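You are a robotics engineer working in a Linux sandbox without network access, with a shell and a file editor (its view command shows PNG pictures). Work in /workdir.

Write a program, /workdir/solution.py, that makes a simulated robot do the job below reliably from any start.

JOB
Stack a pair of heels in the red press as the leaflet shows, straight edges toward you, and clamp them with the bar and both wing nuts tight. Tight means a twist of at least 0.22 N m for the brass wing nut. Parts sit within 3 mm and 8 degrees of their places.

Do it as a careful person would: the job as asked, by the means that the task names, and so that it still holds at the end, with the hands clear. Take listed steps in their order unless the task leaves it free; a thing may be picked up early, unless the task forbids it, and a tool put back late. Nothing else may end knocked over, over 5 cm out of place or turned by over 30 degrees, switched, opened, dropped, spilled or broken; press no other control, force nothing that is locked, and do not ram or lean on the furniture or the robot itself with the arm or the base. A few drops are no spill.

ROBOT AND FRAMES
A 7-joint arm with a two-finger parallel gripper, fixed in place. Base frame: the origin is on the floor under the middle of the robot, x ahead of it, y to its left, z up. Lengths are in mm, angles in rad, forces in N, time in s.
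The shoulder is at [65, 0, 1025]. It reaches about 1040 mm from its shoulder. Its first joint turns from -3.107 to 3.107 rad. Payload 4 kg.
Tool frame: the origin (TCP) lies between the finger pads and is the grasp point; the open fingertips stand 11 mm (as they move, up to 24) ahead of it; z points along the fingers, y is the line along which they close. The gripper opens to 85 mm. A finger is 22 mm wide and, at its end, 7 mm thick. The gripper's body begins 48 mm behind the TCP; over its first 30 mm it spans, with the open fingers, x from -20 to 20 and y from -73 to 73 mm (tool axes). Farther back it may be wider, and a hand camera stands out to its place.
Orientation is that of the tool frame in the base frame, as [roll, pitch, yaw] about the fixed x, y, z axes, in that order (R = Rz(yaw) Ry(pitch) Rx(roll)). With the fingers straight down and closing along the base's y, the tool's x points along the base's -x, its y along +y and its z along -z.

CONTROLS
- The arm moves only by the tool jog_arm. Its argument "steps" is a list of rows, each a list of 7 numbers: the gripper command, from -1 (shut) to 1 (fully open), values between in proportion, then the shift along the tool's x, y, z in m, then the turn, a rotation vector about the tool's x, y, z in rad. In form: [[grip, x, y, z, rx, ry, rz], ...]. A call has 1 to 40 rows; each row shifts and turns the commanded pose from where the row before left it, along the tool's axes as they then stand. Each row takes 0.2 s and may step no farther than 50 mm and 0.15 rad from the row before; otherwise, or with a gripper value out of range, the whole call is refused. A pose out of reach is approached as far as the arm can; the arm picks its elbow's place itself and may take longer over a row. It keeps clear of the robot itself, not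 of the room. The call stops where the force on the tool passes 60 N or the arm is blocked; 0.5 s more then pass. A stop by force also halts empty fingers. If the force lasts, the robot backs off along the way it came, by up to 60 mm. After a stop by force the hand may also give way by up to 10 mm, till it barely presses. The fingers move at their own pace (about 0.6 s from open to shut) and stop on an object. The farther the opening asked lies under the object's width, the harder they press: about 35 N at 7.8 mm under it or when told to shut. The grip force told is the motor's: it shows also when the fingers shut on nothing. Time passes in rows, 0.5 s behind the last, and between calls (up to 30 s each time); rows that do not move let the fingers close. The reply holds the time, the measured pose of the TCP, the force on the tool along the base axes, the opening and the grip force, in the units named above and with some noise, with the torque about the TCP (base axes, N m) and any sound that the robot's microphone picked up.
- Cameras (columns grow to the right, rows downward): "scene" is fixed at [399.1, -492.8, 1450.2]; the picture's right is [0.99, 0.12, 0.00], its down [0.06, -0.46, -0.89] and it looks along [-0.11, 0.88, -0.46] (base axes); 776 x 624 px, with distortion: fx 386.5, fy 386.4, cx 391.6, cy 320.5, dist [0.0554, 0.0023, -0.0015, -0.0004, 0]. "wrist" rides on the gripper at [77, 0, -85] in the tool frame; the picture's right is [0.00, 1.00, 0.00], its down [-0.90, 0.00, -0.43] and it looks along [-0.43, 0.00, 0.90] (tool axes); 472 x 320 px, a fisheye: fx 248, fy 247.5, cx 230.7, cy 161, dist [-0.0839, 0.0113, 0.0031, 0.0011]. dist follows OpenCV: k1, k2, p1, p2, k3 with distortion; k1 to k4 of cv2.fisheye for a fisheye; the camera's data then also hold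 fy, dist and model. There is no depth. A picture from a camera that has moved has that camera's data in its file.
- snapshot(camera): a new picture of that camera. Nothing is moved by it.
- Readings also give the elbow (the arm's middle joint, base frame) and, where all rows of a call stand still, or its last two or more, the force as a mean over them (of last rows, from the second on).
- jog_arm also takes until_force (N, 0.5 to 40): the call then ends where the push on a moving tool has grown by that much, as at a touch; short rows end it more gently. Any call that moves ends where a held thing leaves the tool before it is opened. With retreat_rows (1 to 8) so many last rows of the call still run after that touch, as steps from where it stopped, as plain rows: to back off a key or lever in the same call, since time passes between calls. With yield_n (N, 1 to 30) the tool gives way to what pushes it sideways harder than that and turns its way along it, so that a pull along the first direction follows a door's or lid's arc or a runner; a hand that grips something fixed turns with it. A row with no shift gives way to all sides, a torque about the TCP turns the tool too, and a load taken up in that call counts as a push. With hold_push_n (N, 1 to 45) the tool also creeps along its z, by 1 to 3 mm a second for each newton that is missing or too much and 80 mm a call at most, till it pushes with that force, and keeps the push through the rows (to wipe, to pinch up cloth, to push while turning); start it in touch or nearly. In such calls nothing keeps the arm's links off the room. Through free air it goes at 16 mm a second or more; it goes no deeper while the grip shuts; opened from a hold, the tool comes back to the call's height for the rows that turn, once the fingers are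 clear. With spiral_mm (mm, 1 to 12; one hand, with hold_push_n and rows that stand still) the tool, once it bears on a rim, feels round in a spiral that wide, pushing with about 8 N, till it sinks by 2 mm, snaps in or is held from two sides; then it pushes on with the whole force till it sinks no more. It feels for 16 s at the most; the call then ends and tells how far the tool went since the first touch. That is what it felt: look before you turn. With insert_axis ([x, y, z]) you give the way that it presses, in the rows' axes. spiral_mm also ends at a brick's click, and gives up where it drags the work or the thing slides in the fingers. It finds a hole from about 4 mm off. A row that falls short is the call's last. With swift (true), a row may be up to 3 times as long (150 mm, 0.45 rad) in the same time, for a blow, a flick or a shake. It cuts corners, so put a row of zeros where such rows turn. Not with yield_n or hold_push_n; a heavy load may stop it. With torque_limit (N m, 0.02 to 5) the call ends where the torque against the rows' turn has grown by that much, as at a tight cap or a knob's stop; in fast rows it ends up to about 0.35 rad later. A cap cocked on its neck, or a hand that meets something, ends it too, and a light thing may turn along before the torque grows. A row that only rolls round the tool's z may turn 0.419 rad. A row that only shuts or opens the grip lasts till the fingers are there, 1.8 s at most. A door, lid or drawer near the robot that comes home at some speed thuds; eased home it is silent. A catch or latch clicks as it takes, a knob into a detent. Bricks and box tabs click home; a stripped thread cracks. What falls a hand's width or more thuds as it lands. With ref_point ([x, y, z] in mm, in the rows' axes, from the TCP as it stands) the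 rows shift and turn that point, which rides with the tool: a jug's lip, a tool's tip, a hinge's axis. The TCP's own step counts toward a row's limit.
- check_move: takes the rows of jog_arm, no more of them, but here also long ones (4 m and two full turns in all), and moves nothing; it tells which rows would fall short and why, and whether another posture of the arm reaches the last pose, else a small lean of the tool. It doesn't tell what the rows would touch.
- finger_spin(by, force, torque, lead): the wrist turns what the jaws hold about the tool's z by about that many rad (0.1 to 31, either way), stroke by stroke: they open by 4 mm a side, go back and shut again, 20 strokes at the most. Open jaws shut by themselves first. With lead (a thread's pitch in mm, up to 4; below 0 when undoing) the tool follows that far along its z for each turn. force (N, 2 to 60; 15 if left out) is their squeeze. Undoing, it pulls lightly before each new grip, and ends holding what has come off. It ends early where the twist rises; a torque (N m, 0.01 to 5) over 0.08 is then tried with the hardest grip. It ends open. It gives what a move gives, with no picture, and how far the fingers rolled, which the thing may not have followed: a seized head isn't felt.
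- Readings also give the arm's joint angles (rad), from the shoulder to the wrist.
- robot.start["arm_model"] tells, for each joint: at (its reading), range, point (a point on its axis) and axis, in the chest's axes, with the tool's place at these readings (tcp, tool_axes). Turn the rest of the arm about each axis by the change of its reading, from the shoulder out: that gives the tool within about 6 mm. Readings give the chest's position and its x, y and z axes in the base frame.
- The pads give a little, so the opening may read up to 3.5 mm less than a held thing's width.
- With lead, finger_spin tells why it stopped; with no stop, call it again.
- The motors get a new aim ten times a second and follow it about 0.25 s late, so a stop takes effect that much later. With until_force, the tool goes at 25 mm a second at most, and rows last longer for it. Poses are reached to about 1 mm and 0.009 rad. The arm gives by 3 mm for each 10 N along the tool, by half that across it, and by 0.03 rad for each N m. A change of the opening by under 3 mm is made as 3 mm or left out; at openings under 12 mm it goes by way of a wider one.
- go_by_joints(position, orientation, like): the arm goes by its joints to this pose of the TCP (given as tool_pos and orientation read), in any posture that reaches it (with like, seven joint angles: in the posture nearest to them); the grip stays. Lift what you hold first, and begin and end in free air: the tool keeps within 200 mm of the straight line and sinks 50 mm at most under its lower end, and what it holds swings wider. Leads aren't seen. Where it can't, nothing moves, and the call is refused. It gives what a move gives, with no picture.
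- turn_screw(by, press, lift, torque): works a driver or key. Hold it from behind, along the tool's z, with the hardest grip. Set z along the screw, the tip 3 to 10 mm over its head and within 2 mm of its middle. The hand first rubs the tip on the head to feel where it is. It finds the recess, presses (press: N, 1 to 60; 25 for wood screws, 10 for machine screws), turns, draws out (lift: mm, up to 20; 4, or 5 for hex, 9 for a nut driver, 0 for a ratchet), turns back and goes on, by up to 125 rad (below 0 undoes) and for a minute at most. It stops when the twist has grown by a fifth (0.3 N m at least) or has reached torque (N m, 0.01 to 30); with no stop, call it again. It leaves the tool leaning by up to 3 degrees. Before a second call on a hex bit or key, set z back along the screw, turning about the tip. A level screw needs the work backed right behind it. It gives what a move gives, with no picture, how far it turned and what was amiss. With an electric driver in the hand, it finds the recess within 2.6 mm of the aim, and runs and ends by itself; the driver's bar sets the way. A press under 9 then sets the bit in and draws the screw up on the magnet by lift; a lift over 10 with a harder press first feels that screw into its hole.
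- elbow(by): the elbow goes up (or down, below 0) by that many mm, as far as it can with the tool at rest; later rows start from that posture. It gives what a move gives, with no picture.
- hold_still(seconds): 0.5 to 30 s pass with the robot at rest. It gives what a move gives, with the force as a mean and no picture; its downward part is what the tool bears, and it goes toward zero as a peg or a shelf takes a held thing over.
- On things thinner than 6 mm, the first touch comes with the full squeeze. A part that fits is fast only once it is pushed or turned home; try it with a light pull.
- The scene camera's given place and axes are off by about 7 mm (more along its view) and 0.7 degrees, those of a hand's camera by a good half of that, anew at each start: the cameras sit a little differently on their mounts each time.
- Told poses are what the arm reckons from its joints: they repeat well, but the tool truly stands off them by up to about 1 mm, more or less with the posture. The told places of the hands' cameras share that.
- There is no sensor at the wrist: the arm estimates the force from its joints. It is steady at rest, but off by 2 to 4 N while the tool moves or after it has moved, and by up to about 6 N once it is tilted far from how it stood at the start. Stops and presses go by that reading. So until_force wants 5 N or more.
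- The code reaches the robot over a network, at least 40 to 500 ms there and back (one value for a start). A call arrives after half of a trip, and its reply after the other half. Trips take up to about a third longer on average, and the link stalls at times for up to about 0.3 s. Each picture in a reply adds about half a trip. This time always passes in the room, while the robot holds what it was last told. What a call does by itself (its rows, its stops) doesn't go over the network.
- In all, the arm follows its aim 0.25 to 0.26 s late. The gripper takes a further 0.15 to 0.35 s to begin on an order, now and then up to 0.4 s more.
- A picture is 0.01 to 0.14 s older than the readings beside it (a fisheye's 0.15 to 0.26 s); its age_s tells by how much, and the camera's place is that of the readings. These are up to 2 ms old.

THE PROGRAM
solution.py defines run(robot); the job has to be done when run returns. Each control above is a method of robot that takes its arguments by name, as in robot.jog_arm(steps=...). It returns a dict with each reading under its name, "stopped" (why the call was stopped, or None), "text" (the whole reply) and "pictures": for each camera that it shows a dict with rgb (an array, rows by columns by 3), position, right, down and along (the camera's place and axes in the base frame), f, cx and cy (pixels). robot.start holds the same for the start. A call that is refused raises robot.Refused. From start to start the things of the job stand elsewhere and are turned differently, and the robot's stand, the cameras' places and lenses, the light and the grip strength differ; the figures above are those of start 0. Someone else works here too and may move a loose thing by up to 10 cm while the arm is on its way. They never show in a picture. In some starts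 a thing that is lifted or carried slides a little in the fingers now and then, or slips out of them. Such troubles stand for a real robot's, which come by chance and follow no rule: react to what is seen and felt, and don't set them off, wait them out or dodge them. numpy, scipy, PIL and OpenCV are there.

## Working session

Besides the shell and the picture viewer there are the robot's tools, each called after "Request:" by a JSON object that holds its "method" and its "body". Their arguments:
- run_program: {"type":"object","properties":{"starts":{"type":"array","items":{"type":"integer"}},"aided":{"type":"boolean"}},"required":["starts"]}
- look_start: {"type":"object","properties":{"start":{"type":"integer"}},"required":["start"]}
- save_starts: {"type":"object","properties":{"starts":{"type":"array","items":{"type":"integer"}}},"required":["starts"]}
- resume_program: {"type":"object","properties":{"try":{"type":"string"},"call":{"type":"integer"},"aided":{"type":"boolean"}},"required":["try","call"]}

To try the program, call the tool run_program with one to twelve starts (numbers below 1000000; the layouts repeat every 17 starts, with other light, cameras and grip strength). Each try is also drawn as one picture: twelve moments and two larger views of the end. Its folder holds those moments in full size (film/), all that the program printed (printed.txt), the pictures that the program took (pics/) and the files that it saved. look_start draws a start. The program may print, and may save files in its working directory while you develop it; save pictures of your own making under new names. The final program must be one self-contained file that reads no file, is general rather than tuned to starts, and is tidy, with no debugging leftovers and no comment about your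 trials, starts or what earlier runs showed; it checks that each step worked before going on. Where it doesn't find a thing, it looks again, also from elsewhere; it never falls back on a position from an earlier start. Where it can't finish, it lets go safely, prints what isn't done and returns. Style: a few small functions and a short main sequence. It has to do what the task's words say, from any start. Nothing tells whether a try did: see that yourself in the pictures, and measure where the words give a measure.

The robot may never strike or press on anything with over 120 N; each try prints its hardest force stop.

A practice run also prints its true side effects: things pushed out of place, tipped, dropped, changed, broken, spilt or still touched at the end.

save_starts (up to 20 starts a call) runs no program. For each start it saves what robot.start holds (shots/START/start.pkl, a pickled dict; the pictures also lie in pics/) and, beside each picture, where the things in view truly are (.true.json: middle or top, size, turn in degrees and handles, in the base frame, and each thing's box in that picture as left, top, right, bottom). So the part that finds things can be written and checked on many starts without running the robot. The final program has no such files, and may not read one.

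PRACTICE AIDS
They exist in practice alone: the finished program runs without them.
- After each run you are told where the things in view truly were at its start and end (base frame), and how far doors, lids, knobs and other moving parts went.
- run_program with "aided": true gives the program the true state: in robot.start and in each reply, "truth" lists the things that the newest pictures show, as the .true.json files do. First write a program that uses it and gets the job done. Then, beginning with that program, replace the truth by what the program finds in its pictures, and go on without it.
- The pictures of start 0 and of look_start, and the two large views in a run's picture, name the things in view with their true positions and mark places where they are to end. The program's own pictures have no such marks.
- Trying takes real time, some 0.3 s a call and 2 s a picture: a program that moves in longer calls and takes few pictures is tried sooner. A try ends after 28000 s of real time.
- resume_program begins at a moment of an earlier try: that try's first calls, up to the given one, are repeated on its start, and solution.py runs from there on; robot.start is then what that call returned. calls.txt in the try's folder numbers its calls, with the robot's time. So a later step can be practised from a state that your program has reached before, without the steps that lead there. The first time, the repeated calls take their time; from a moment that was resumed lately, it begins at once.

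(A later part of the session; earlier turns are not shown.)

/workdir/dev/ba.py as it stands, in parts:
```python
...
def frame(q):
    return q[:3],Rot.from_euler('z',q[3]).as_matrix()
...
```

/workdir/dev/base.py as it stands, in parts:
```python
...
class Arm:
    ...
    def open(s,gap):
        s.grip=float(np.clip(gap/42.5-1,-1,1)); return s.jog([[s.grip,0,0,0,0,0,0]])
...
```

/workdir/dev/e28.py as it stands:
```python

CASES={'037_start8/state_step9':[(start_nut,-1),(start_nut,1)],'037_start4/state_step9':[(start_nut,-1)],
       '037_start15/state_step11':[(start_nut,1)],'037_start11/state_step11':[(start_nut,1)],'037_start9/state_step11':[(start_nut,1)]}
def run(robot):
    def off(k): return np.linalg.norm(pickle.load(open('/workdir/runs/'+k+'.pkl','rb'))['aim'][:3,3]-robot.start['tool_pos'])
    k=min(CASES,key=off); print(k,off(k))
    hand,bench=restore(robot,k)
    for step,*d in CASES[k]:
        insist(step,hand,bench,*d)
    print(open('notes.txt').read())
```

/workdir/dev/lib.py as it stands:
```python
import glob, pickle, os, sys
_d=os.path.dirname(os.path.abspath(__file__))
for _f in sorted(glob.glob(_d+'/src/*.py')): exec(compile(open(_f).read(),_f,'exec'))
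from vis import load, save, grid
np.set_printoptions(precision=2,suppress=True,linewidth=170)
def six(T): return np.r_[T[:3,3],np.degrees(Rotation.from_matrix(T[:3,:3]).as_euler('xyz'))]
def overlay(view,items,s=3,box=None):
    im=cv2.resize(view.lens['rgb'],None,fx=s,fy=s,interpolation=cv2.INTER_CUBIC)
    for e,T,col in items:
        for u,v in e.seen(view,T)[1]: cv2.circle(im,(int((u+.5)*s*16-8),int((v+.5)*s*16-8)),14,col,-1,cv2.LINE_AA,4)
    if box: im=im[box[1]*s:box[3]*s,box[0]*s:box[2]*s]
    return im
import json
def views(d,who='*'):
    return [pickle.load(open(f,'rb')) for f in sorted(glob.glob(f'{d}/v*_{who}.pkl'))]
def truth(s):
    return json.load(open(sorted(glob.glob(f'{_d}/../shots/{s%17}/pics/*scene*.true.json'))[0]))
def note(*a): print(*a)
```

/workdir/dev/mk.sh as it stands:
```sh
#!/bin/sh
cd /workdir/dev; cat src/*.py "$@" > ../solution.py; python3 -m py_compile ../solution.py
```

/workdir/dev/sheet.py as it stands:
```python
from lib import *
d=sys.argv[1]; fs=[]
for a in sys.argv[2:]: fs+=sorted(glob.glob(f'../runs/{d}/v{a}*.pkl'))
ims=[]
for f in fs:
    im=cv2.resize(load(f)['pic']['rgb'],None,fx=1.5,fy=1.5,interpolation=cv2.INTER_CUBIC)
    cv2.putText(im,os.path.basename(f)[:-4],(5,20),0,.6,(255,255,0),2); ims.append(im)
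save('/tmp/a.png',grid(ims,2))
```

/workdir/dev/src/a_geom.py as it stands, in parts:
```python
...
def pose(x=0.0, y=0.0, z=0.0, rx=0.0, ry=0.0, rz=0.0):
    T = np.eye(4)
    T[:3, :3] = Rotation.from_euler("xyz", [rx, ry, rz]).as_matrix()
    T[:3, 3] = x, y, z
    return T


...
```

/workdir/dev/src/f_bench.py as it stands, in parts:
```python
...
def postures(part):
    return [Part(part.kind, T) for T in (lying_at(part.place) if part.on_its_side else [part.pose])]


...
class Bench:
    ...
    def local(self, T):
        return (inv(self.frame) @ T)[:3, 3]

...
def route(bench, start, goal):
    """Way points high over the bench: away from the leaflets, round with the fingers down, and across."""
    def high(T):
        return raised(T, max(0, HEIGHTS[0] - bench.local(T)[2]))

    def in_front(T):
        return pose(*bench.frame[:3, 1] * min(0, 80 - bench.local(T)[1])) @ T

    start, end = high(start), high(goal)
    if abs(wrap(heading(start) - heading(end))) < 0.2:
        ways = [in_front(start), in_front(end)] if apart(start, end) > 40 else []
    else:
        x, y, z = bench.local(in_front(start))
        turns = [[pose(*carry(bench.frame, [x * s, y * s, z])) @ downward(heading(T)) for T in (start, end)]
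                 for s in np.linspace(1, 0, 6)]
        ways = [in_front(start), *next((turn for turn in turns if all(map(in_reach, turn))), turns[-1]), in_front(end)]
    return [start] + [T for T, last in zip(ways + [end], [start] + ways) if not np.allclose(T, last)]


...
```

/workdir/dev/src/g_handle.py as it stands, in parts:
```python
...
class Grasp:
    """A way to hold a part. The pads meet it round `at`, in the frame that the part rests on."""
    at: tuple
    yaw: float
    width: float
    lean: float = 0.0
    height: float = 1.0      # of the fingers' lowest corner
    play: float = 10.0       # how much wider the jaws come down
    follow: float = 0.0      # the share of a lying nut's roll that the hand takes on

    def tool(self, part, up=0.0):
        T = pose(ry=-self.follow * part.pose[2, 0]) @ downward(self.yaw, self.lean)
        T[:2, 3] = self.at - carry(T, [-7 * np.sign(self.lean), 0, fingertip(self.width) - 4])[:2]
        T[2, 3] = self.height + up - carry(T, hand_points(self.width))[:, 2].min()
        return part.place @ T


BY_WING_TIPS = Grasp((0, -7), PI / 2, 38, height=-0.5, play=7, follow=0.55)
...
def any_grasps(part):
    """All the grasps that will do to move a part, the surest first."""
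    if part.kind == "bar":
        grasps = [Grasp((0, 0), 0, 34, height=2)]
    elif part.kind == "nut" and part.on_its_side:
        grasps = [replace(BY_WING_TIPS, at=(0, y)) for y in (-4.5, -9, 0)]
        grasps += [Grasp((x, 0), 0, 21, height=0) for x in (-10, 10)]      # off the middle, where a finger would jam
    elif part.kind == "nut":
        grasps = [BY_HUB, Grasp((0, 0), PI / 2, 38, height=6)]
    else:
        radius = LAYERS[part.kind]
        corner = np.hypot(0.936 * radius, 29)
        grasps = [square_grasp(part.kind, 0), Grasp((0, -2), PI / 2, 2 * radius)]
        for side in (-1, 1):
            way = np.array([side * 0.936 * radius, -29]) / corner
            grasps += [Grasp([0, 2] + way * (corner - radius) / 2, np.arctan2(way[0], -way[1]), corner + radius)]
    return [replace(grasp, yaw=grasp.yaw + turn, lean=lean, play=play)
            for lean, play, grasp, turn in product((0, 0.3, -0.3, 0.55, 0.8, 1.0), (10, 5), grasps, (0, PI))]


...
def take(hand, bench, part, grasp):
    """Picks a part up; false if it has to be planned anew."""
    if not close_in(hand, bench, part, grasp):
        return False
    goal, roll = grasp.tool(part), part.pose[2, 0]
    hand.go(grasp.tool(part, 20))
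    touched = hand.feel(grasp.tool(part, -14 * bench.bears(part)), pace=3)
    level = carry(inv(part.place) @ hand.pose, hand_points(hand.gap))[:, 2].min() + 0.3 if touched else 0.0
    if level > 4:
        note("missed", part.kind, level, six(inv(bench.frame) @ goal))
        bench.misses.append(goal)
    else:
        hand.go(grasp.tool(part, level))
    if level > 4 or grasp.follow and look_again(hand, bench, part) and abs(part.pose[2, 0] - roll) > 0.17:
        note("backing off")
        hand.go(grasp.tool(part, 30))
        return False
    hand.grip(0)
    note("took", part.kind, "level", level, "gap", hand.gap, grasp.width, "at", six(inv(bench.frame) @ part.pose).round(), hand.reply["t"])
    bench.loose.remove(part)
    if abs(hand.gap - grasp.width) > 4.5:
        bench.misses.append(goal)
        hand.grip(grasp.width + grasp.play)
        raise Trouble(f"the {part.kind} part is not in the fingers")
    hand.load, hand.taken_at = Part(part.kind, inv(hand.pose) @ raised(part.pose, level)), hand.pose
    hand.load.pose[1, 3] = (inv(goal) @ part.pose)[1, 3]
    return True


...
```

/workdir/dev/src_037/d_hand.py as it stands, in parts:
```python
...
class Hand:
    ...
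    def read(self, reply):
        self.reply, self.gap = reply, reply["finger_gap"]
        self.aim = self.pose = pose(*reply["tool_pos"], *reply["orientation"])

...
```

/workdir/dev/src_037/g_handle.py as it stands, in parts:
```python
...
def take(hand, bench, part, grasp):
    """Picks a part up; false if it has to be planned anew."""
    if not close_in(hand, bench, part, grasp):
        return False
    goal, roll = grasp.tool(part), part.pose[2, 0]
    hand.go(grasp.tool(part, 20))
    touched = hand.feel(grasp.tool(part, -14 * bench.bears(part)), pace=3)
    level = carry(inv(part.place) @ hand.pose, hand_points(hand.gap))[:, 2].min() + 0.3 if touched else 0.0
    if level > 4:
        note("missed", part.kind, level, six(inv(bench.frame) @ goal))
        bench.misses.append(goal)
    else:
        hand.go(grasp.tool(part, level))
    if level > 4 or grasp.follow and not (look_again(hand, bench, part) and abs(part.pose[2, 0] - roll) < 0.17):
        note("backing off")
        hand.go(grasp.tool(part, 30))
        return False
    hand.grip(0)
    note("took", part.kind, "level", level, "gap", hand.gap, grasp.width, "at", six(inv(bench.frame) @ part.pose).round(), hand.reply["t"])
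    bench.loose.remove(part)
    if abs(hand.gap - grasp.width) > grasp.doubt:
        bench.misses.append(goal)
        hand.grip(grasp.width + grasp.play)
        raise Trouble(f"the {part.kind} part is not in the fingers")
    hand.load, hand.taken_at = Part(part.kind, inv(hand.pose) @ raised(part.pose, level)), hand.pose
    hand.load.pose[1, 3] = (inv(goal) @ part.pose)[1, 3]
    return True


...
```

Request:
{"method": "resume_program", "body": {"try": "037_start11", "call": 533}}

```text
start 11: the program ran to its end; ended at 1113 s after 96 calls; force stops 0; side effects: none; picture: runs/040_start11/film.png
truly, at the start (base frame, mm): cream heel lift middle [254.0, 713.0, 744.0], turned -106.0 degrees; cream heel lift middle [446.0, 181.0, 744.0], turned 146.0 degrees; orange heel lift middle [516.0, 307.0, 744.0], turned 53.0 degrees; orange heel lift middle [69.0, 602.0, 744.0], turned 3.0 degrees; brown heel lift middle [149.0, 487.0, 744.0], turned 48.0 degrees; brown heel lift middle [554.0, 213.0, 744.0], turned 55.0 degrees; black top piece middle [512.0, 456.0, 744.0], turned 54.0 degrees; black top piece middle [102.0, 757.0, 744.0], turned -36.0 degrees; press bar middle [310.0, 312.0, 746.0], turned 126.0 degrees; brass wing nut middle [226.0, 612.0, 748.0], turned -172.0 degrees; brass wing nut middle [357.0, 547.0, 748.0], turned -3.0 degrees
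truly, at the end (base frame, mm): cream heel lift middle [392.0, 415.0, 756.0], turned -45.0 degrees; cream heel lift middle [337.0, 471.0, 756.0], turned -45.0 degrees; orange heel lift middle [392.0, 414.0, 764.0], turned -45.0 degrees; orange heel lift middle [337.0, 470.0, 764.0], turned -45.0 degrees; brown heel lift middle [336.0, 470.0, 772.0], turned -46.0 degrees; brown heel lift middle [392.0, 414.0, 772.0], turned -45.0 degrees; black top piece middle [335.0, 468.0, 780.0], turned -45.0 degrees; black top piece middle [391.0, 413.0, 780.0], turned -45.0 degrees; press bar middle [362.0, 441.0, 790.0], turned -45.0 degrees; brass wing nut middle [431.0, 373.0, 813.0], turned -159.0 degrees; brass wing nut middle [295.0, 508.0, 807.0], turned 44.0 degrees; heel leaflet middle [556.0, 634.0, 873.0], turned -45.0 degrees
037_start11/state_step11 1.6759917945854659
not there nut
nut 1 0.03 [ 95.98  -0.02  49.95   0.    -0.   103.76] 933.8
shift nut yaw 4.71 w 38 lean 0 [ -90.55 -120.41] [ -90. -135.] -0.52
near nut 0.92 [ 0.04  0.15 -0.13  0.09 -0.51 -0.63]
near nut 0.91 [ 0.02  0.16 -0.06 -0.    0.21  0.06]
took nut level -1.14 gap 37.9 38 at [ -88. -111.   12.  119.    0.  -19.] 952.6
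near nut 0.83 [-0.19  0.01 -0.39  0.   -0.18 -0.39]
near nut 0.9 [-0.07 -0.11 -0.5  -0.01 -0.26  1.79]
took nut level -0.65 gap 37.9 38 at [ -84. -129.   12.  119.   -1.  -44.] 979.6
stand [   0. -135.] 0 0.51 [50, 50, 50, 50, 50] [  9.68   0.03   7.39  90.11  -1.29 -90.52] 989.0
not there nut
near nut 0.77 [-0.34  0.19  0.13 -0.55  2.04 -3.48]
near nut 0.79 [-0.05 -0.42 -0.11  0.34 -0.9   2.36]
took nut level -1.11 gap 37.9 38 at [  10. -138.    8.   90.   20.  -88.] 1019.1
stand [ -90. -135.] 3.14 0.01 [50, 50, 50, 50, 50, 50, 50, 50, 50, 50] [-0.21 -0.31  3.25 21.79  2.11 82.23] 1035.6
near nut 0.66 [-0.9   0.16  0.3   0.01 -0.    0.01]
took nut level -0.93 gap 16.8 17.0 at [ -93. -135.    3.   -2.  -19.   85.] 1061.6
 load 0.63 0.67 [-0.37 -0.25 -0.15] [-0.13 -0.24 -1.15  1.22  1.35 -0.3 ]
 line_up off [-1.01  0.02 21.88  1.41  0.21 -0.46] lag [-0.24  0.24]
 load 0.66 0.67 [-0.46 -0.22 -0.03] [-0.21 -0.17 -1.17  1.23  2.05 -0.14]
 line_up off [ 0.09 -0.25 13.68 -0.13  0.05  0.18] lag [-0.43  0.07]
touch [ 0.49 -0.17  6.26 -0.12 -0.06  0.18] [1.265, 0.826, 0.497, 1.492, -0.056, 0.939, -1.648]
wound [ -0.68   0.28   2.    -0.12  -0.46 -54.08] [-1.0, -0.4, 8.7] None
pulled 14.6 [0.4, -1.4, -0.9] 
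 load 0.78 0.86 [ 1.03  0.25 -0.28] [ 2.33  0.35 -3.24 -0.25 -0.72 -0.12]
 line_up off [ 0.57  0.14 21.93  0.29 -0.07 -0.22] lag [-0.53 -0.16]
 load 0.79 0.84 [ 0.96  0.05 -0.3 ] [ 1.82  0.04 -2.42 -0.33 -0.51 -0.27]
 line_up off [-0.05 -0.02 14.79 -0.1   0.24 -0.31] lag [-0.35 -0.15]
touch [  -0.55   -0.55    8.74    0.12   -0.17 -179.96] [0.096, 1.004, -0.962, 1.485, 0.541, 0.995, 1.297]
wound [-0.02 -0.12  5.82  0.01  0.41 65.37] [0.5, -5.2, 8.1] None
pulled 0.1 [2.8, -2.4, -2.4] stopped in row 12: the force on the tool changed b
```

```bash
cd /workdir/dev; head -22 ../runs/039_start8/notes.txt | cut -c1-170; ls ../runs/040_start11 | grep ^v | tr '\n' ' '; python3 sheet.py 040_start11 011 012 013 014 015 016
```

```text
shift nut yaw 3.14 w 21 lean 0 [-68.66 -76.85] [-120. -100.] 1.05
near nut 0.9 [ 0.57  0.27 -0.1  -0.01 -0.23 -0.97]
took nut level -0.89 gap 20.9 21 at [-76. -83.   9.  90.  -2. 138.] 533.2
near nut 0.65 [ -0.77  -3.79   0.7  -29.81  -4.46 -21.47]
near nut 0.71 [-0.04 -0.28  0.5   0.3  -0.79  1.9 ]
took nut level -0.55 gap 38.0 38 at [-127. -102.    8.   90.   20.  162.] 562.6
KEEP trouble336 336 566.1
nut -1 0.11 [-96.01   0.09  49.92  -0.     0.    77.41] 613.8
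near nut 0.95 [-0.48 -0.09 -0.2   0.03  0.08 -1.07]
near nut 0.92 [-0.59  0.25  0.13 -0.15 -0.41 -1.62]
took nut level -0.69 gap 38.0 38 at [-135.  -47.    8.   90.  -20.  -33.] 631.1
stand [180.  40.] 0 -0.0 [50, 50, 50, 50, 50, 50, 50, 50, 50, 50] [  1.37  -0.87   2.9   21.43  -3.36 -82.82] 646.0
near nut 0.89 [-0.2  -0.02 -0.01  0.    0.    0.05]
took nut level -0.15 gap 16.7 17.0 at [183.  40.  -0.   0.   0. -83.] 668.4
 load 0.75 0.82 [ 1.43  0.51 -0.32] [ 3.29  0.54 -2.48  0.39 -1.63 -0.49]
 line_up off [ 1.62  1.24 21.9   0.23 -0.17 -0.58] lag [-0.55  0.18]
 load 0.78 0.82 [ 1.88  0.68 -0.21] [ 2.95  0.66 -1.51  0.38 -0.79 -0.33]
 line_up off [-0.12  0.33 13.69  0.47 -0.02 -0.08] lag [-0.5  -0.48]
touch [ 0.48  0.43  7.49  0.47 -0.02 -0.08] [0.237, 0.641, -0.332, 1.773, 0.283, 0.775, 0.864]
wound [  -1.03   -1.46    6.49    0.07   -0.13 -114.62] [-3.5, -0.3, 7.8] None
pulled 0.0 [-1.0, -0.1, 0.2] stopped in row 11: the force on the tool changed b
nut 1 0.12 [ 95.99   0.07  51.24  -0.    -0.   103.89] 698.3
v001_see_nut.pkl v002_close_in.pkl v003_look_again.pkl v004_look_again.pkl v005_close_in.pkl v006_look_again.pkl v007_look_again.pkl v008_close_in.pkl v009_close_in.pkl v010_look_again.pkl v011_look_again.pkl v012_close_in.pkl v013_look_again.pkl v014_line_up.pkl v015_line_up.pkl v016_line_up.pkl v017_line_up.pkl 
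```

View /tmp/a.png

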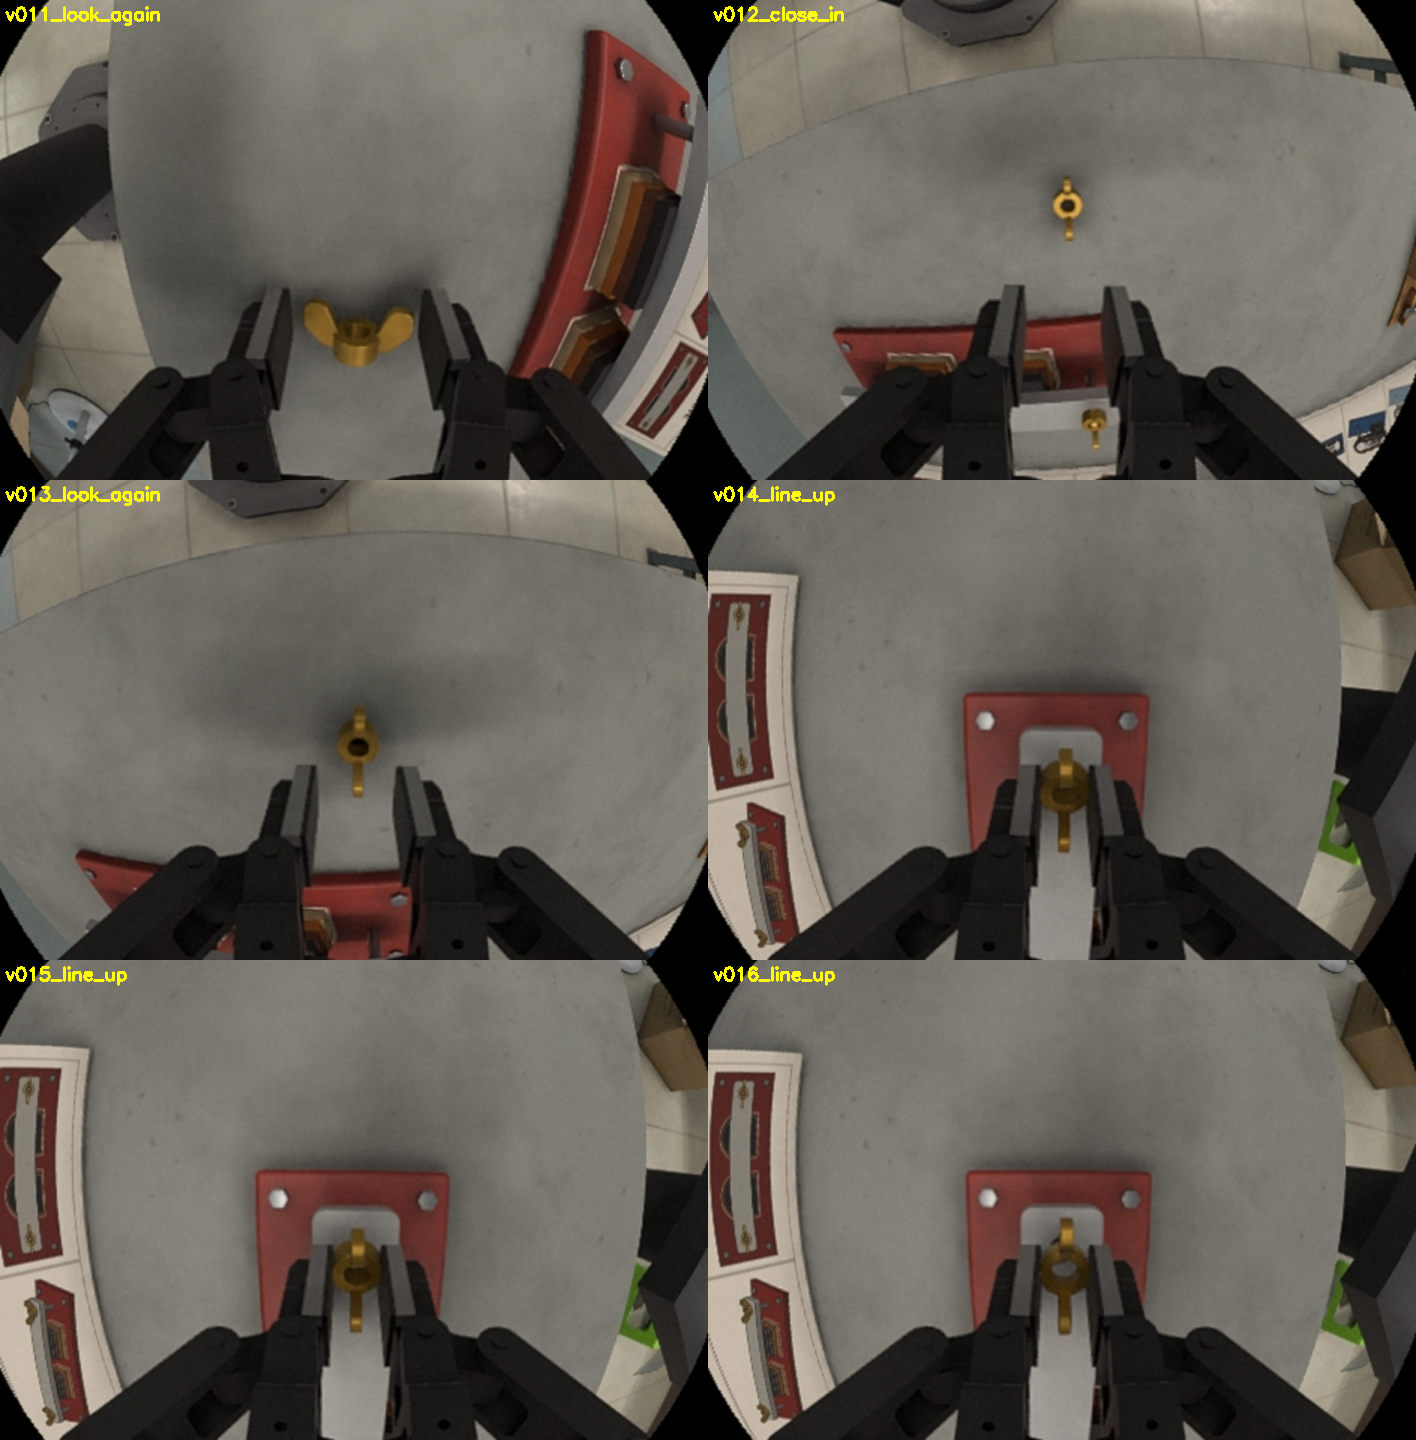

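```bash
cd /workdir/runs; grep -h -B3 "left the tool" 039_start8/log.txt | cut -c1-220; echo; grep  "left the tool" 03[17]_*/log.txt | cut -c1-200; cd ../dev; ls ../runs/039_start8 | grep ^v | head -14 | tr '\n' ' '; python3 sheet.py 039_start8 003 004 005 007
```

```text
332 559.6 complete<go jog n1 d[0.4, -0.1, -0.1] {} [383.2, 230.7, 767.3] F[0.9, -0.2, -0.3] T[0.04, 0.15, 0.07] g45.2/0.0  []
333 560.6 look<_lk jog n2 d[-0.0, 0.0, -0.0] {} [383.2, 230.6, 767.2] F[0.9, -0.2, -0.2] T[0.04, 0.15, 0.06] g45.2/0.0  ['mean force: [0.98, -0.14, -0.14]']
335 562.6 grip<take jog n1 d[-0.0, 0.0, -0.0] {} [383.3, 230.8, 767.5] F[0.9, -0.4, 2.0] T[0.0, 0.18, -0.01] g38.0/19.7  ['mean force: [0.87, -0.2, 1.06]']
336 566.1 complete<travel jog n36 d[-318.3, 129.8, -22.8] {} [383.2, 230.8, 790.6] F[0.6, -1.4, 0.6] T[0.15, 0.39, 0.09] g26.8/1.8 stopped in row 14: the held thing left the tool; the commanded pose is now the measured o
--
458 801.6 complete<go jog n1 d[-0.3, 0.5, -0.0] {} [447.8, -103.5, 766.7] F[0.4, -0.3, -0.4] T[0.03, 0.0, -0.13] g45.2/0.0  []
459 802.7 look<_lk jog n2 d[0.0, 0.0, 0.0] {} [447.7, -103.5, 766.8] F[0.4, -0.3, -0.5] T[0.02, -0.02, -0.12] g45.2/0.1  ['mean force: [0.36, -0.32, -0.46]']
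461 804.5 grip<take jog n1 d[0.0, 0.0, 0.0] {} [447.6, -103.8, 767.0] F[-0.6, -1.3, 2.4] T[0.07, 0.17, -0.1] g38.0/19.7  ['mean force: [-0.27, -1.04, 1.48]']
462 807.6 complete<travel jog n24 d[16.1, 65.3, -23.1] {} [448.3, -103.5, 790.5] F[0.9, -0.3, -0.4] T[-0.01, 0.19, 0.07] g0.0/14.5 stopped in row 12: the held thing left the tool; the commanded pose is now the measured o

037_start1/log.txt:253 425.2 complete<travel jog n40 d[-162.7, 70.1, -74.3] {} [634.3, 282.6, 789.7] F[-1.6, 0.8, 1.8] T[-0.14, -0.58, -0.02] g0.0/16.0 stopped in row 13: the held thing left the tool;
037_start11/log.txt:165 275.6 complete<travel jog n26 d[-145.5, 118.9, -61.9] {} [160.2, 485.0, 791.1] F[0.5, 0.7, -2.7] T[-0.16, 0.05, 0.06] g26.0/2.8 stopped in row 17: the held thing left the tool;
037_start11/log.txt:360 595.0 complete<travel jog n23 d[3.2, 136.2, -83.0] {} [281.9, 495.9, 851.1] F[1.3, 0.3, -1.9] T[-0.21, -0.03, 0.0] g0.0/25.4 stopped in row 22: the held thing left the tool; th
037_start15/log.txt:58 97.4 complete<travel jog n31 d[279.4, 150.5, -60.3] {} [463.5, 200.4, 790.0] F[-0.3, -0.3, 0.6] T[-0.04, 0.09, 0.16] g0.0/20.9 stopped in row 14: the held thing left the tool; t
037_start15/log.txt:323 606.6 complete<travel jog n15 d[26.0, 152.6, -82.3] {} [380.6, 463.1, 851.8] F[-2.6, -1.0, 1.4] T[0.11, -0.36, 0.09] g0.0/27.8 stopped in row 14: the held thing left the tool; 
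037_start8/log.txt:76 129.0 complete<travel jog n19 d[-34.6, -25.3, -19.4] {} [410.8, -111.1, 790.2] F[-1.6, -0.5, 2.1] T[-0.14, -0.01, 0.04] g38.3/2.9 stopped in row 8: the held thing left the tool; 
037_start8/log.txt:370 635.1 complete<travel jog n28 d[108.7, -97.8, -33.8] {} [328.1, -1.2, 805.7] F[-0.9, -0.7, -0.3] T[-0.01, -0.11, 0.08] g0.0/16.0 stopped in row 13: the held thing left the tool;
v001_close_in.pkl v002_look_again.pkl v003_close_in.pkl v004_look_again.pkl v005_look_again.pkl v006_survey.pkl v007_survey.pkl v008_survey.pkl v009_survey.pkl v010_see_nut.pkl v011_close_in.pkl v012_look_again.pkl v013_look_again.pkl v014_close_in.pkl 
```

View /tmp/a.png

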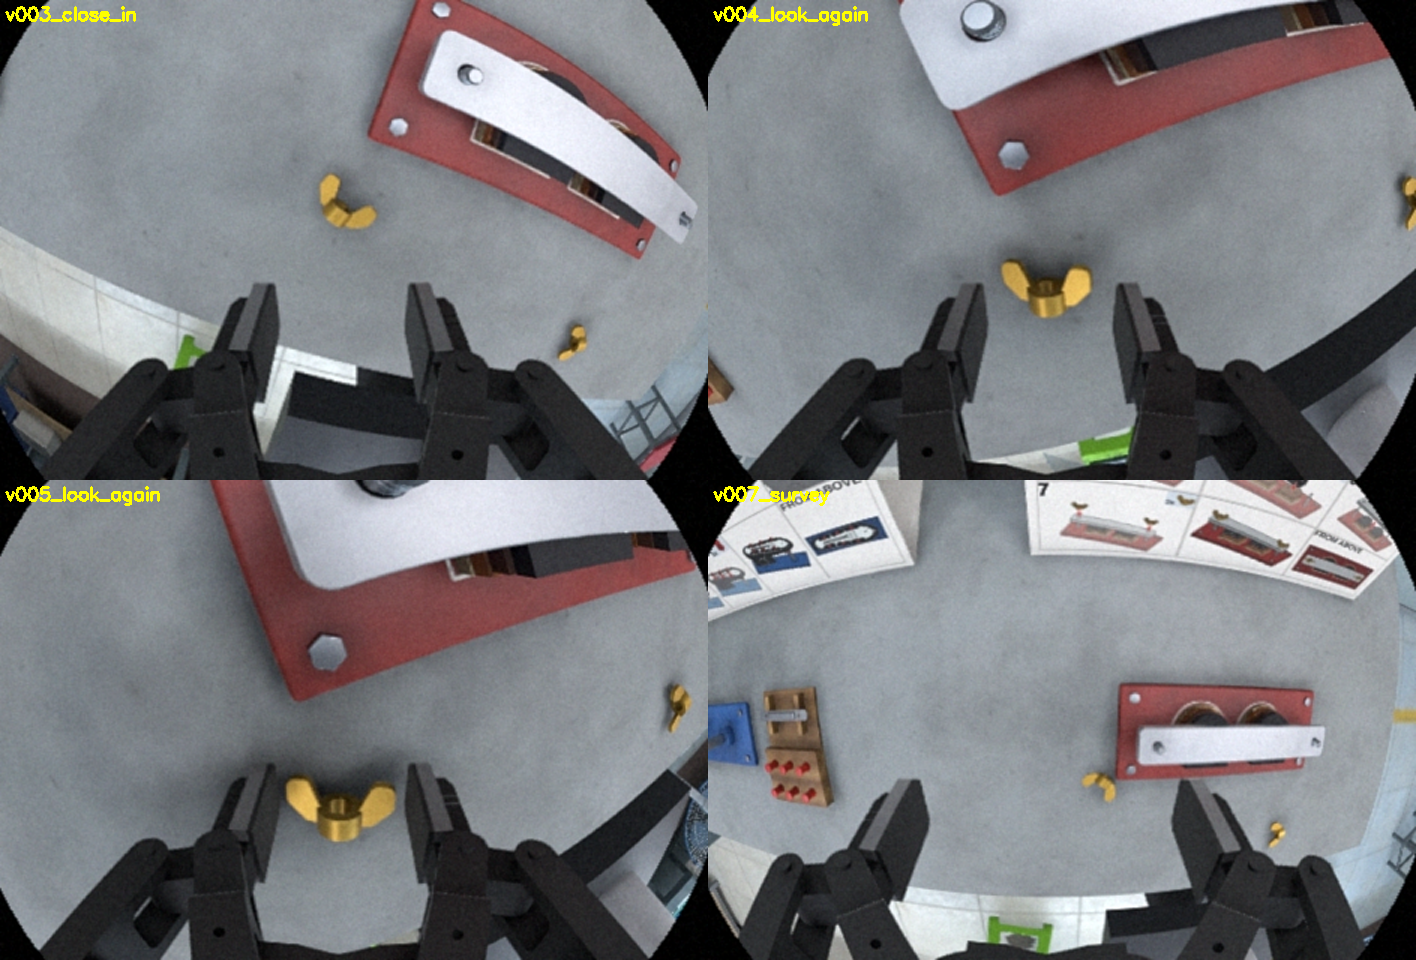

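```bash
cd /workdir/dev; cat > ed.py <<'E'
def sub(f,a,b,n=1):
    s=open('/workdir/dev/src/'+f).read(); assert s.count(a)==n,(f,a,s.count(a)); open('/workdir/dev/src/'+f,'w').write(s.replace(a,b))
E
python3 - <<'E'
from ed import sub
sub('f_bench.py','if part.on_its_side else [part.pose])]','if part.on_its_side else [part.place])]')
sub('f_bench.py','''    """Way points high over the bench: away from the leaflets, round with the fingers down, and across."""''',
 '''    """Way points high over the bench: in from its edge and the leaflets, round with the fingers down, and across."""''')
sub('f_bench.py','''        return pose(*bench.frame[:3, 1] * min(0, 80 - bench.local(T)[1])) @ T
''','''        y = bench.local(T)[1]
        return pose(*bench.frame[:3, 1] * (np.clip(y, -110, 80) - y)) @ T
''')
s=open('src/f_bench.py').read().replace('in_front','inward'); open('src/f_bench.py','w').write(s)
sub('g_handle.py','''roll that the hand takes on
''','''roll that the hand takes on
    doubt: float = 4.5       # how far the shut jaws may be off the width
''')
sub('g_handle.py','''        grasps = [replace(BY_WING_TIPS, at=(0, y)) for y in (-4.5, -9, 0)]
        grasps += [Grasp((x, 0), 0, 21, height=0) for x in (-10, 10)]      # off the middle, where a finger would jam''',
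'''        grasps = [replace(BY_WING_TIPS, at=(0, y), doubt=15) for y in (-4.5, -9, 0)]
        grasps += [Grasp((x, 0), 0, 21, height=0, doubt=15) for x in (-10, 10)]    # a finger jams between the wings''')
sub('g_handle.py','grasp.width) > 4.5:','grasp.width) > grasp.doubt:')
E
python3 t23.py | tail -3; ./mk.sh dbg.py e28.py
```

```text
black [50, 50, 50, 50, 50, 50, 50, 50, 80, 110, 110, 110, 110, 110, 110, 96, 82]
bar [50, 50, 50, 50, 50, 50, 50, 50, 50, 50, 65, 80, 110, 110, 110, 107]
225 48.93827939033508 [28.6   1.94  1.33  1.7  37.63  0.12 16.85] [ 8.    1.2   0.61  1.17 28.88  0.   10.42] [55.    2.7   1.93  2.34 39.82  0.14 25.21] [ 50.  50.  50.  80. 110.]
```

Request:
{"method": "resume_program", "body": {"try": "037_start4", "call": 281}}

```text
start 4: the program ran to its end; ended at 560 s after 62 calls; force stops 0; side effects: none; picture: runs/041_start4/film.png
truly, at the start (base frame, mm): cream heel lift middle [380.0, 525.0, 744.0], turned 105.0 degrees; cream heel lift middle [523.0, 77.0, 744.0], turned 95.0 degrees; orange heel lift middle [445.0, 144.0, 744.0], turned -84.0 degrees; orange heel lift middle [330.0, 643.0, 744.0], turned 55.0 degrees; brown heel lift middle [184.0, 367.0, 744.0], turned -63.0 degrees; brown heel lift middle [686.0, 228.0, 744.0], turned -160.0 degrees; black top piece middle [546.0, 219.0, 744.0], turned -115.0 degrees; black top piece middle [228.0, 442.0, 744.0], turned 24.0 degrees; press bar middle [292.0, 230.0, 746.0], turned -48.0 degrees; brass wing nut middle [620.0, 187.0, 748.0], turned -95.0 degrees; brass wing nut middle [373.0, 271.0, 748.0], turned -39.0 degrees
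truly, at the end (base frame, mm): cream heel lift middle [371.0, 364.0, 756.0], turned -45.0 degrees; cream heel lift middle [427.0, 310.0, 756.0], turned -45.0 degrees; orange heel lift middle [372.0, 363.0, 764.0], turned -45.0 degrees; orange heel lift middle [427.0, 308.0, 764.0], turned -45.0 degrees; brown heel lift middle [371.0, 363.0, 772.0], turned -45.0 degrees; brown heel lift middle [427.0, 308.0, 772.0], turned -45.0 degrees; black top piece middle [371.0, 362.0, 780.0], turned -45.0 degrees; black top piece middle [425.0, 307.0, 780.0], turned -45.0 degrees; press bar middle [398.0, 335.0, 790.0], turned 135.0 degrees; brass wing nut middle [620.0, 187.0, 748.0], turned -95.0 degrees; brass wing nut middle [330.0, 402.0, 814.0], turned -159.0 degrees; heel leaflet middle [626.0, 507.0, 873.0], turned -45.0 degrees; red lasting pin middle [21.0, 655.0, 764.0], turned -45.0 degrees; red lasting pin middle [-4.0, 630.0, 764.0], turned -45.0 degrees; red lasting pin middle [-2.0, 677.0, 764.0], turned -45.0 degrees; steel shank middle [44.0, 723.0, 762.0], turned -45.0 degrees
037_start4/state_step9 0.7874007874012013
shift nut yaw 4.71 w 38 lean 0 [ 26.3  -61.96] [180. -65.] 1.05
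near nut 0.68 [-0.24  0.13 -0.09  0.01  1.77  4.09]
near nut 0.47 [ 0.18  0.2  -0.57  0.    0.16  0.62]
took nut level -0.33 gap 37.5 38 at [ 26. -52.   9.  90.  -1.   6.] 469.2
near nut 0.82 [ 0.28 -0.26  0.15  0.59 -1.58  2.23]
near nut 0.82 [-0.02  0.24 -0.12 -0.4   1.16  1.43]
took nut level -0.75 gap 38.1 38 at [173. -58.   8.  90.  19.  66.] 499.5
stand [180. -65.] 0 -0.01 [50, 50, 50, 50, 50, 50, 50, 50, 50, 50] [ -1.26  -0.6    3.39  20.41   3.85 -97.16] 514.7
near nut 0.89 [ 0.25  0.15 -0.02  0.    0.   -0.01]
took nut level 0.15 gap 16.7 17.0 at [183. -65.  -0.   0.   0. -97.] 535.7
 load 0.69 0.76 [-0.29  0.38 -0.36] [ 2.41  0.54 -3.41 -0.22 -1.13  0.25]
 line_up off [ 1.04  1.15 20.91 -0.15  0.49  0.67] lag [-1.3   0.33]
 load 0.75 0.81 [-0.06  0.52 -0.46] [ 1.47  0.53 -2.25 -0.42 -0.69  0.13]
 line_up off [-0.02 -0.16 13.45 -0.17 -0.23 -0.57] lag [-1.06  0.46]
touch [-0.5   0.4   7.75 -0.17 -0.12 -0.57] [0.579, 0.773, -0.668, 1.658, 0.588, 0.92, 0.874]
wound [  -0.25   -0.48    7.35   -0.36   -0.12 -115.05] [0.0, -0.4, 7.6] None
pulled 0.0 [1.8, 1.3, -3.0] stopped in row 13: the force on the tool changed b
```

Request:
{"method": "resume_program", "body": {"try": "037_start15", "call": 479}}

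```text
start 15: the program ran to its end; ended at 1147 s after 114 calls; force stops 0; side effects: none; picture: runs/042_start15/film.png
truly, at the start (base frame, mm): cream heel lift middle [324.0, 635.0, 744.0], turned -155.0 degrees; cream heel lift middle [463.0, 201.0, 744.0], turned -143.0 degrees; orange heel lift middle [510.0, 314.0, 744.0], turned -103.0 degrees; orange heel lift middle [230.0, 593.0, 744.0], turned -31.0 degrees; brown heel lift middle [273.0, 717.0, 744.0], turned 96.0 degrees; brown heel lift middle [524.0, 469.0, 744.0], turned -29.0 degrees; black top piece middle [613.0, 369.0, 744.0], turned 174.0 degrees; black top piece middle [361.0, 788.0, 744.0], turned -144.0 degrees; press bar middle [311.0, 351.0, 746.0], turned -28.0 degrees; brass wing nut middle [294.0, 490.0, 748.0], turned 144.0 degrees; brass wing nut middle [567.0, 255.0, 748.0], turned 88.0 degrees; red lasting pin middle [-4.0, 771.0, 764.0], turned -45.0 degrees; red lasting pin middle [-26.0, 794.0, 764.0], turned -45.0 degrees; red lasting pin middle [21.0, 796.0, 764.0], turned -45.0 degrees; red lasting pin middle [-2.0, 819.0, 764.0], turned -45.0 degrees; red lasting pin middle [-49.0, 817.0, 764.0], turned -45.0 degrees
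truly, at the end (base frame, mm): cream heel lift middle [427.0, 450.0, 756.0], turned -45.0 degrees; cream heel lift middle [373.0, 505.0, 756.0], turned -45.0 degrees; orange heel lift middle [372.0, 504.0, 764.0], turned -45.0 degrees; orange heel lift middle [427.0, 450.0, 764.0], turned -45.0 degrees; brown heel lift middle [427.0, 449.0, 772.0], turned -45.0 degrees; brown heel lift middle [371.0, 505.0, 772.0], turned -45.0 degrees; black top piece middle [371.0, 504.0, 780.0], turned -45.0 degrees; black top piece middle [426.0, 448.0, 780.0], turned -45.0 degrees; press bar middle [398.0, 476.0, 790.0], turned -45.0 degrees; brass wing nut middle [466.0, 408.0, 813.0], turned 82.0 degrees; brass wing nut middle [330.0, 544.0, 807.0], turned -62.0 degrees; heel leaflet middle [597.0, 631.0, 873.0], turned -42.0 degrees
037_start15/state_step11 0.6274094329581605
start_nut (1,): the arm did not get there (stopped in row 17: the held thing left the tool; the commanded pose is now the measured one)
  call 513
shift nut yaw 1.57 w 38 lean -0.3 [-86.79 -64.66] [ -90. -100.] 0.52
near nut 0.5 [ 0.1  -0.08  0.2   0.68 -1.97  3.17]
near nut 0.07 [ 0.06  0.4  -1.11 -0.03  5.44 18.59]
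took nut level -0.08 gap 38.1 38 at [ -85.  -75.    7.   90.   19. -175.] 946.5
near nut 0.78 [-0.42 -0.3  -0.1  -0.88  2.09 -0.73]
near nut 0.85 [ 0.38 -0.21  0.41  0.78 -2.15  2.85]
took nut level -0.64 gap 38.4 38 at [ -84. -108.    8.   90.   20. -145.] 974.2
KEEP trouble513 513 978.4
nut 1 0.13 [ 95.98   0.08  49.85   0.    -0.   104.04] 1020.8
shift nut yaw 4.71 w 38 lean 0 [-90.36 -62.68] [ -90. -100.] -1.05
near nut 0.73 [-0.59  0.28  0.03  2.37  3.02  7.04]
near nut 0.56 [-0.23  0.26  0.23  0.42  1.07  1.42]
took nut level -1.16 gap 38.1 38 at [-92. -53.   9.  90. -22.   8.] 1044.4
near nut 0.94 [ 0.17 -0.26  0.13 -0.05 -0.14 -0.85]
near nut 0.89 [-0.24  0.18 -0.01  0.28  0.84 -2.61]
took nut level -0.2 gap 38.1 38 at [-80. -95.   7.  90. -19. -55.] 1077.5
stand [  -0. -135.] 3.14 0.0 [50, 50, 50, 50, 50, 50, 50, 50, 50, 50] [-0.32 -0.33  2.16 21.48 -1.81 96.92] 1095.6
near nut 0.89 [ 1.38 -0.57 -1.04 -1.78 -8.3  -0.35]
took nut level -0.53 gap 16.8 17.0 at [  -1. -136.   -0.    0.    0.   96.] 1122.6
 load 0.8 0.82 [-0.96  0.01 -0.36] [-2.83 -0.09 -2.51 -0.13  1.    6.85]
 line_up off [-1.77  0.92 21.58  0.2  -0.49  6.8 ] lag [ 0.18 -0.95]
 load 0.79 0.82 [-0.76 -0.03 -0.36] [-1.39 -0.07 -1.18  0.12  0.04  6.63]
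 line_up off [ 0.51 -0.08 13.72  0.27  0.19  0.16] lag [ 0.12 -0.62]
touch [-0.27  0.13  6.12  0.27  0.19  0.22] [1.0, 0.855, 0.424, 1.319, -0.379, 1.047, -1.414]
wound [ -0.37  -0.27   5.42   0.13  -0.07 -67.85] [-5.0, -0.3, 9.6] None
pulled 0.0 [-2.9, 1.6, 1.0] stopped in row 12: the force on the tool changed b
```

Request:
{"method": "resume_program", "body": {"try": "037_start9", "call": 405}}

```text
start 9: the program ran to its end; ended at 781 s after 57 calls; force stops 0; side effects: none; picture: runs/043_start9/film.png
truly, at the start (base frame, mm): cream heel lift middle [378.0, 639.0, 744.0], turned 73.0 degrees; cream heel lift middle [524.0, 199.0, 744.0], turned -110.0 degrees; orange heel lift middle [467.0, 283.0, 744.0], turned 177.0 degrees; orange heel lift middle [256.0, 767.0, 744.0], turned 109.0 degrees; brown heel lift middle [201.0, 589.0, 744.0], turned -55.0 degrees; brown heel lift middle [620.0, 365.0, 744.0], turned 165.0 degrees; black top piece middle [584.0, 454.0, 744.0], turned 45.0 degrees; black top piece middle [188.0, 448.0, 744.0], turned -41.0 degrees; press bar middle [342.0, 410.0, 746.0], turned 143.0 degrees; brass wing nut middle [302.0, 587.0, 748.0], turned 6.0 degrees; brass wing nut middle [453.0, 521.0, 748.0], turned 105.0 degrees
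truly, at the end (base frame, mm): cream heel lift middle [428.0, 450.0, 756.0], turned -45.0 degrees; cream heel lift middle [371.0, 505.0, 756.0], turned -45.0 degrees; orange heel lift middle [372.0, 505.0, 764.0], turned -45.0 degrees; orange heel lift middle [426.0, 450.0, 764.0], turned -46.0 degrees; brown heel lift middle [371.0, 504.0, 772.0], turned -45.0 degrees; brown heel lift middle [427.0, 449.0, 772.0], turned -45.0 degrees; black top piece middle [426.0, 448.0, 780.0], turned -45.0 degrees; black top piece middle [371.0, 503.0, 780.0], turned -45.0 degrees; press bar middle [398.0, 477.0, 790.0], turned 135.0 degrees; brass wing nut middle [466.0, 408.0, 813.0], turned -115.0 degrees; brass wing nut middle [330.0, 544.0, 807.0], turned -155.0 degrees; heel leaflet middle [606.0, 667.0, 873.0], turned -45.0 degrees
037_start9/state_step11 1.2196787360607888
shift nut yaw 3.14 w 21 lean 0.8 [-147.24   10.99] [-210.  -65.] 2.09
near nut 1.0 [ 0.02  0.21  0.51 -0.04  0.34  3.7 ]
took nut level -1.02 gap 16.1 21 at [-154.   17.    9.   90.    6.   52.] 689.9
near nut 0.91 [ -0.65  -4.57   1.   -29.67  -4.31 -17.03]
near nut 0.76 [-0.01 -0.02  0.18  0.06 -0.16  1.25]
took nut level -0.46 gap 37.9 38 at [-212.  -62.    8.   90.   20.  139.] 723.4
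stand [   0. -135.] 3.14 0.0 [50, 50, 50, 50, 50, 50, 50, 50, 50, 50] [ 0.11 -1.2   2.63 21.29  2.8  81.63] 737.2
near nut 0.93 [-0.23 -0.23 -0.02  0.    0.   -0.25]
took nut level -0.6 gap 16.8 17.0 at [  -2. -136.   -0.    0.    0.   82.] 759.2
 load 0.82 0.84 [-0.1   0.24 -0.23] [-0.86  0.16 -1.29  0.48  0.11  0.71]
 line_up off [-0.18  0.6  22.19  0.69 -0.29  1.13] lag [-0.09 -0.25]
 load 0.78 0.85 [ 0.14  0.04 -0.22] [-1.38 -0.01 -2.31  0.39  0.15  1.28]
 line_up off [ 0.06 -0.56 13.98  0.35 -0.    0.27] lag [0.53 0.14]
touch [-0.01  0.24  6.68  0.41 -0.    0.21] [0.96, 0.846, 0.34, 1.312, -0.302, 1.038, -1.372]
wound [  0.03   0.18   6.38   0.35  -0.12 -69.86] [-1.9, 0.1, 9.8] None
pulled 0.0 [-0.6, 1.5, 0.9] stopped in row 13: the force on the tool changed b
```

```bash
cd /workdir/dev; rm -rf src_044; cp -r src src_044; ./mk.sh dbg.py
```

```text
(no output)
```

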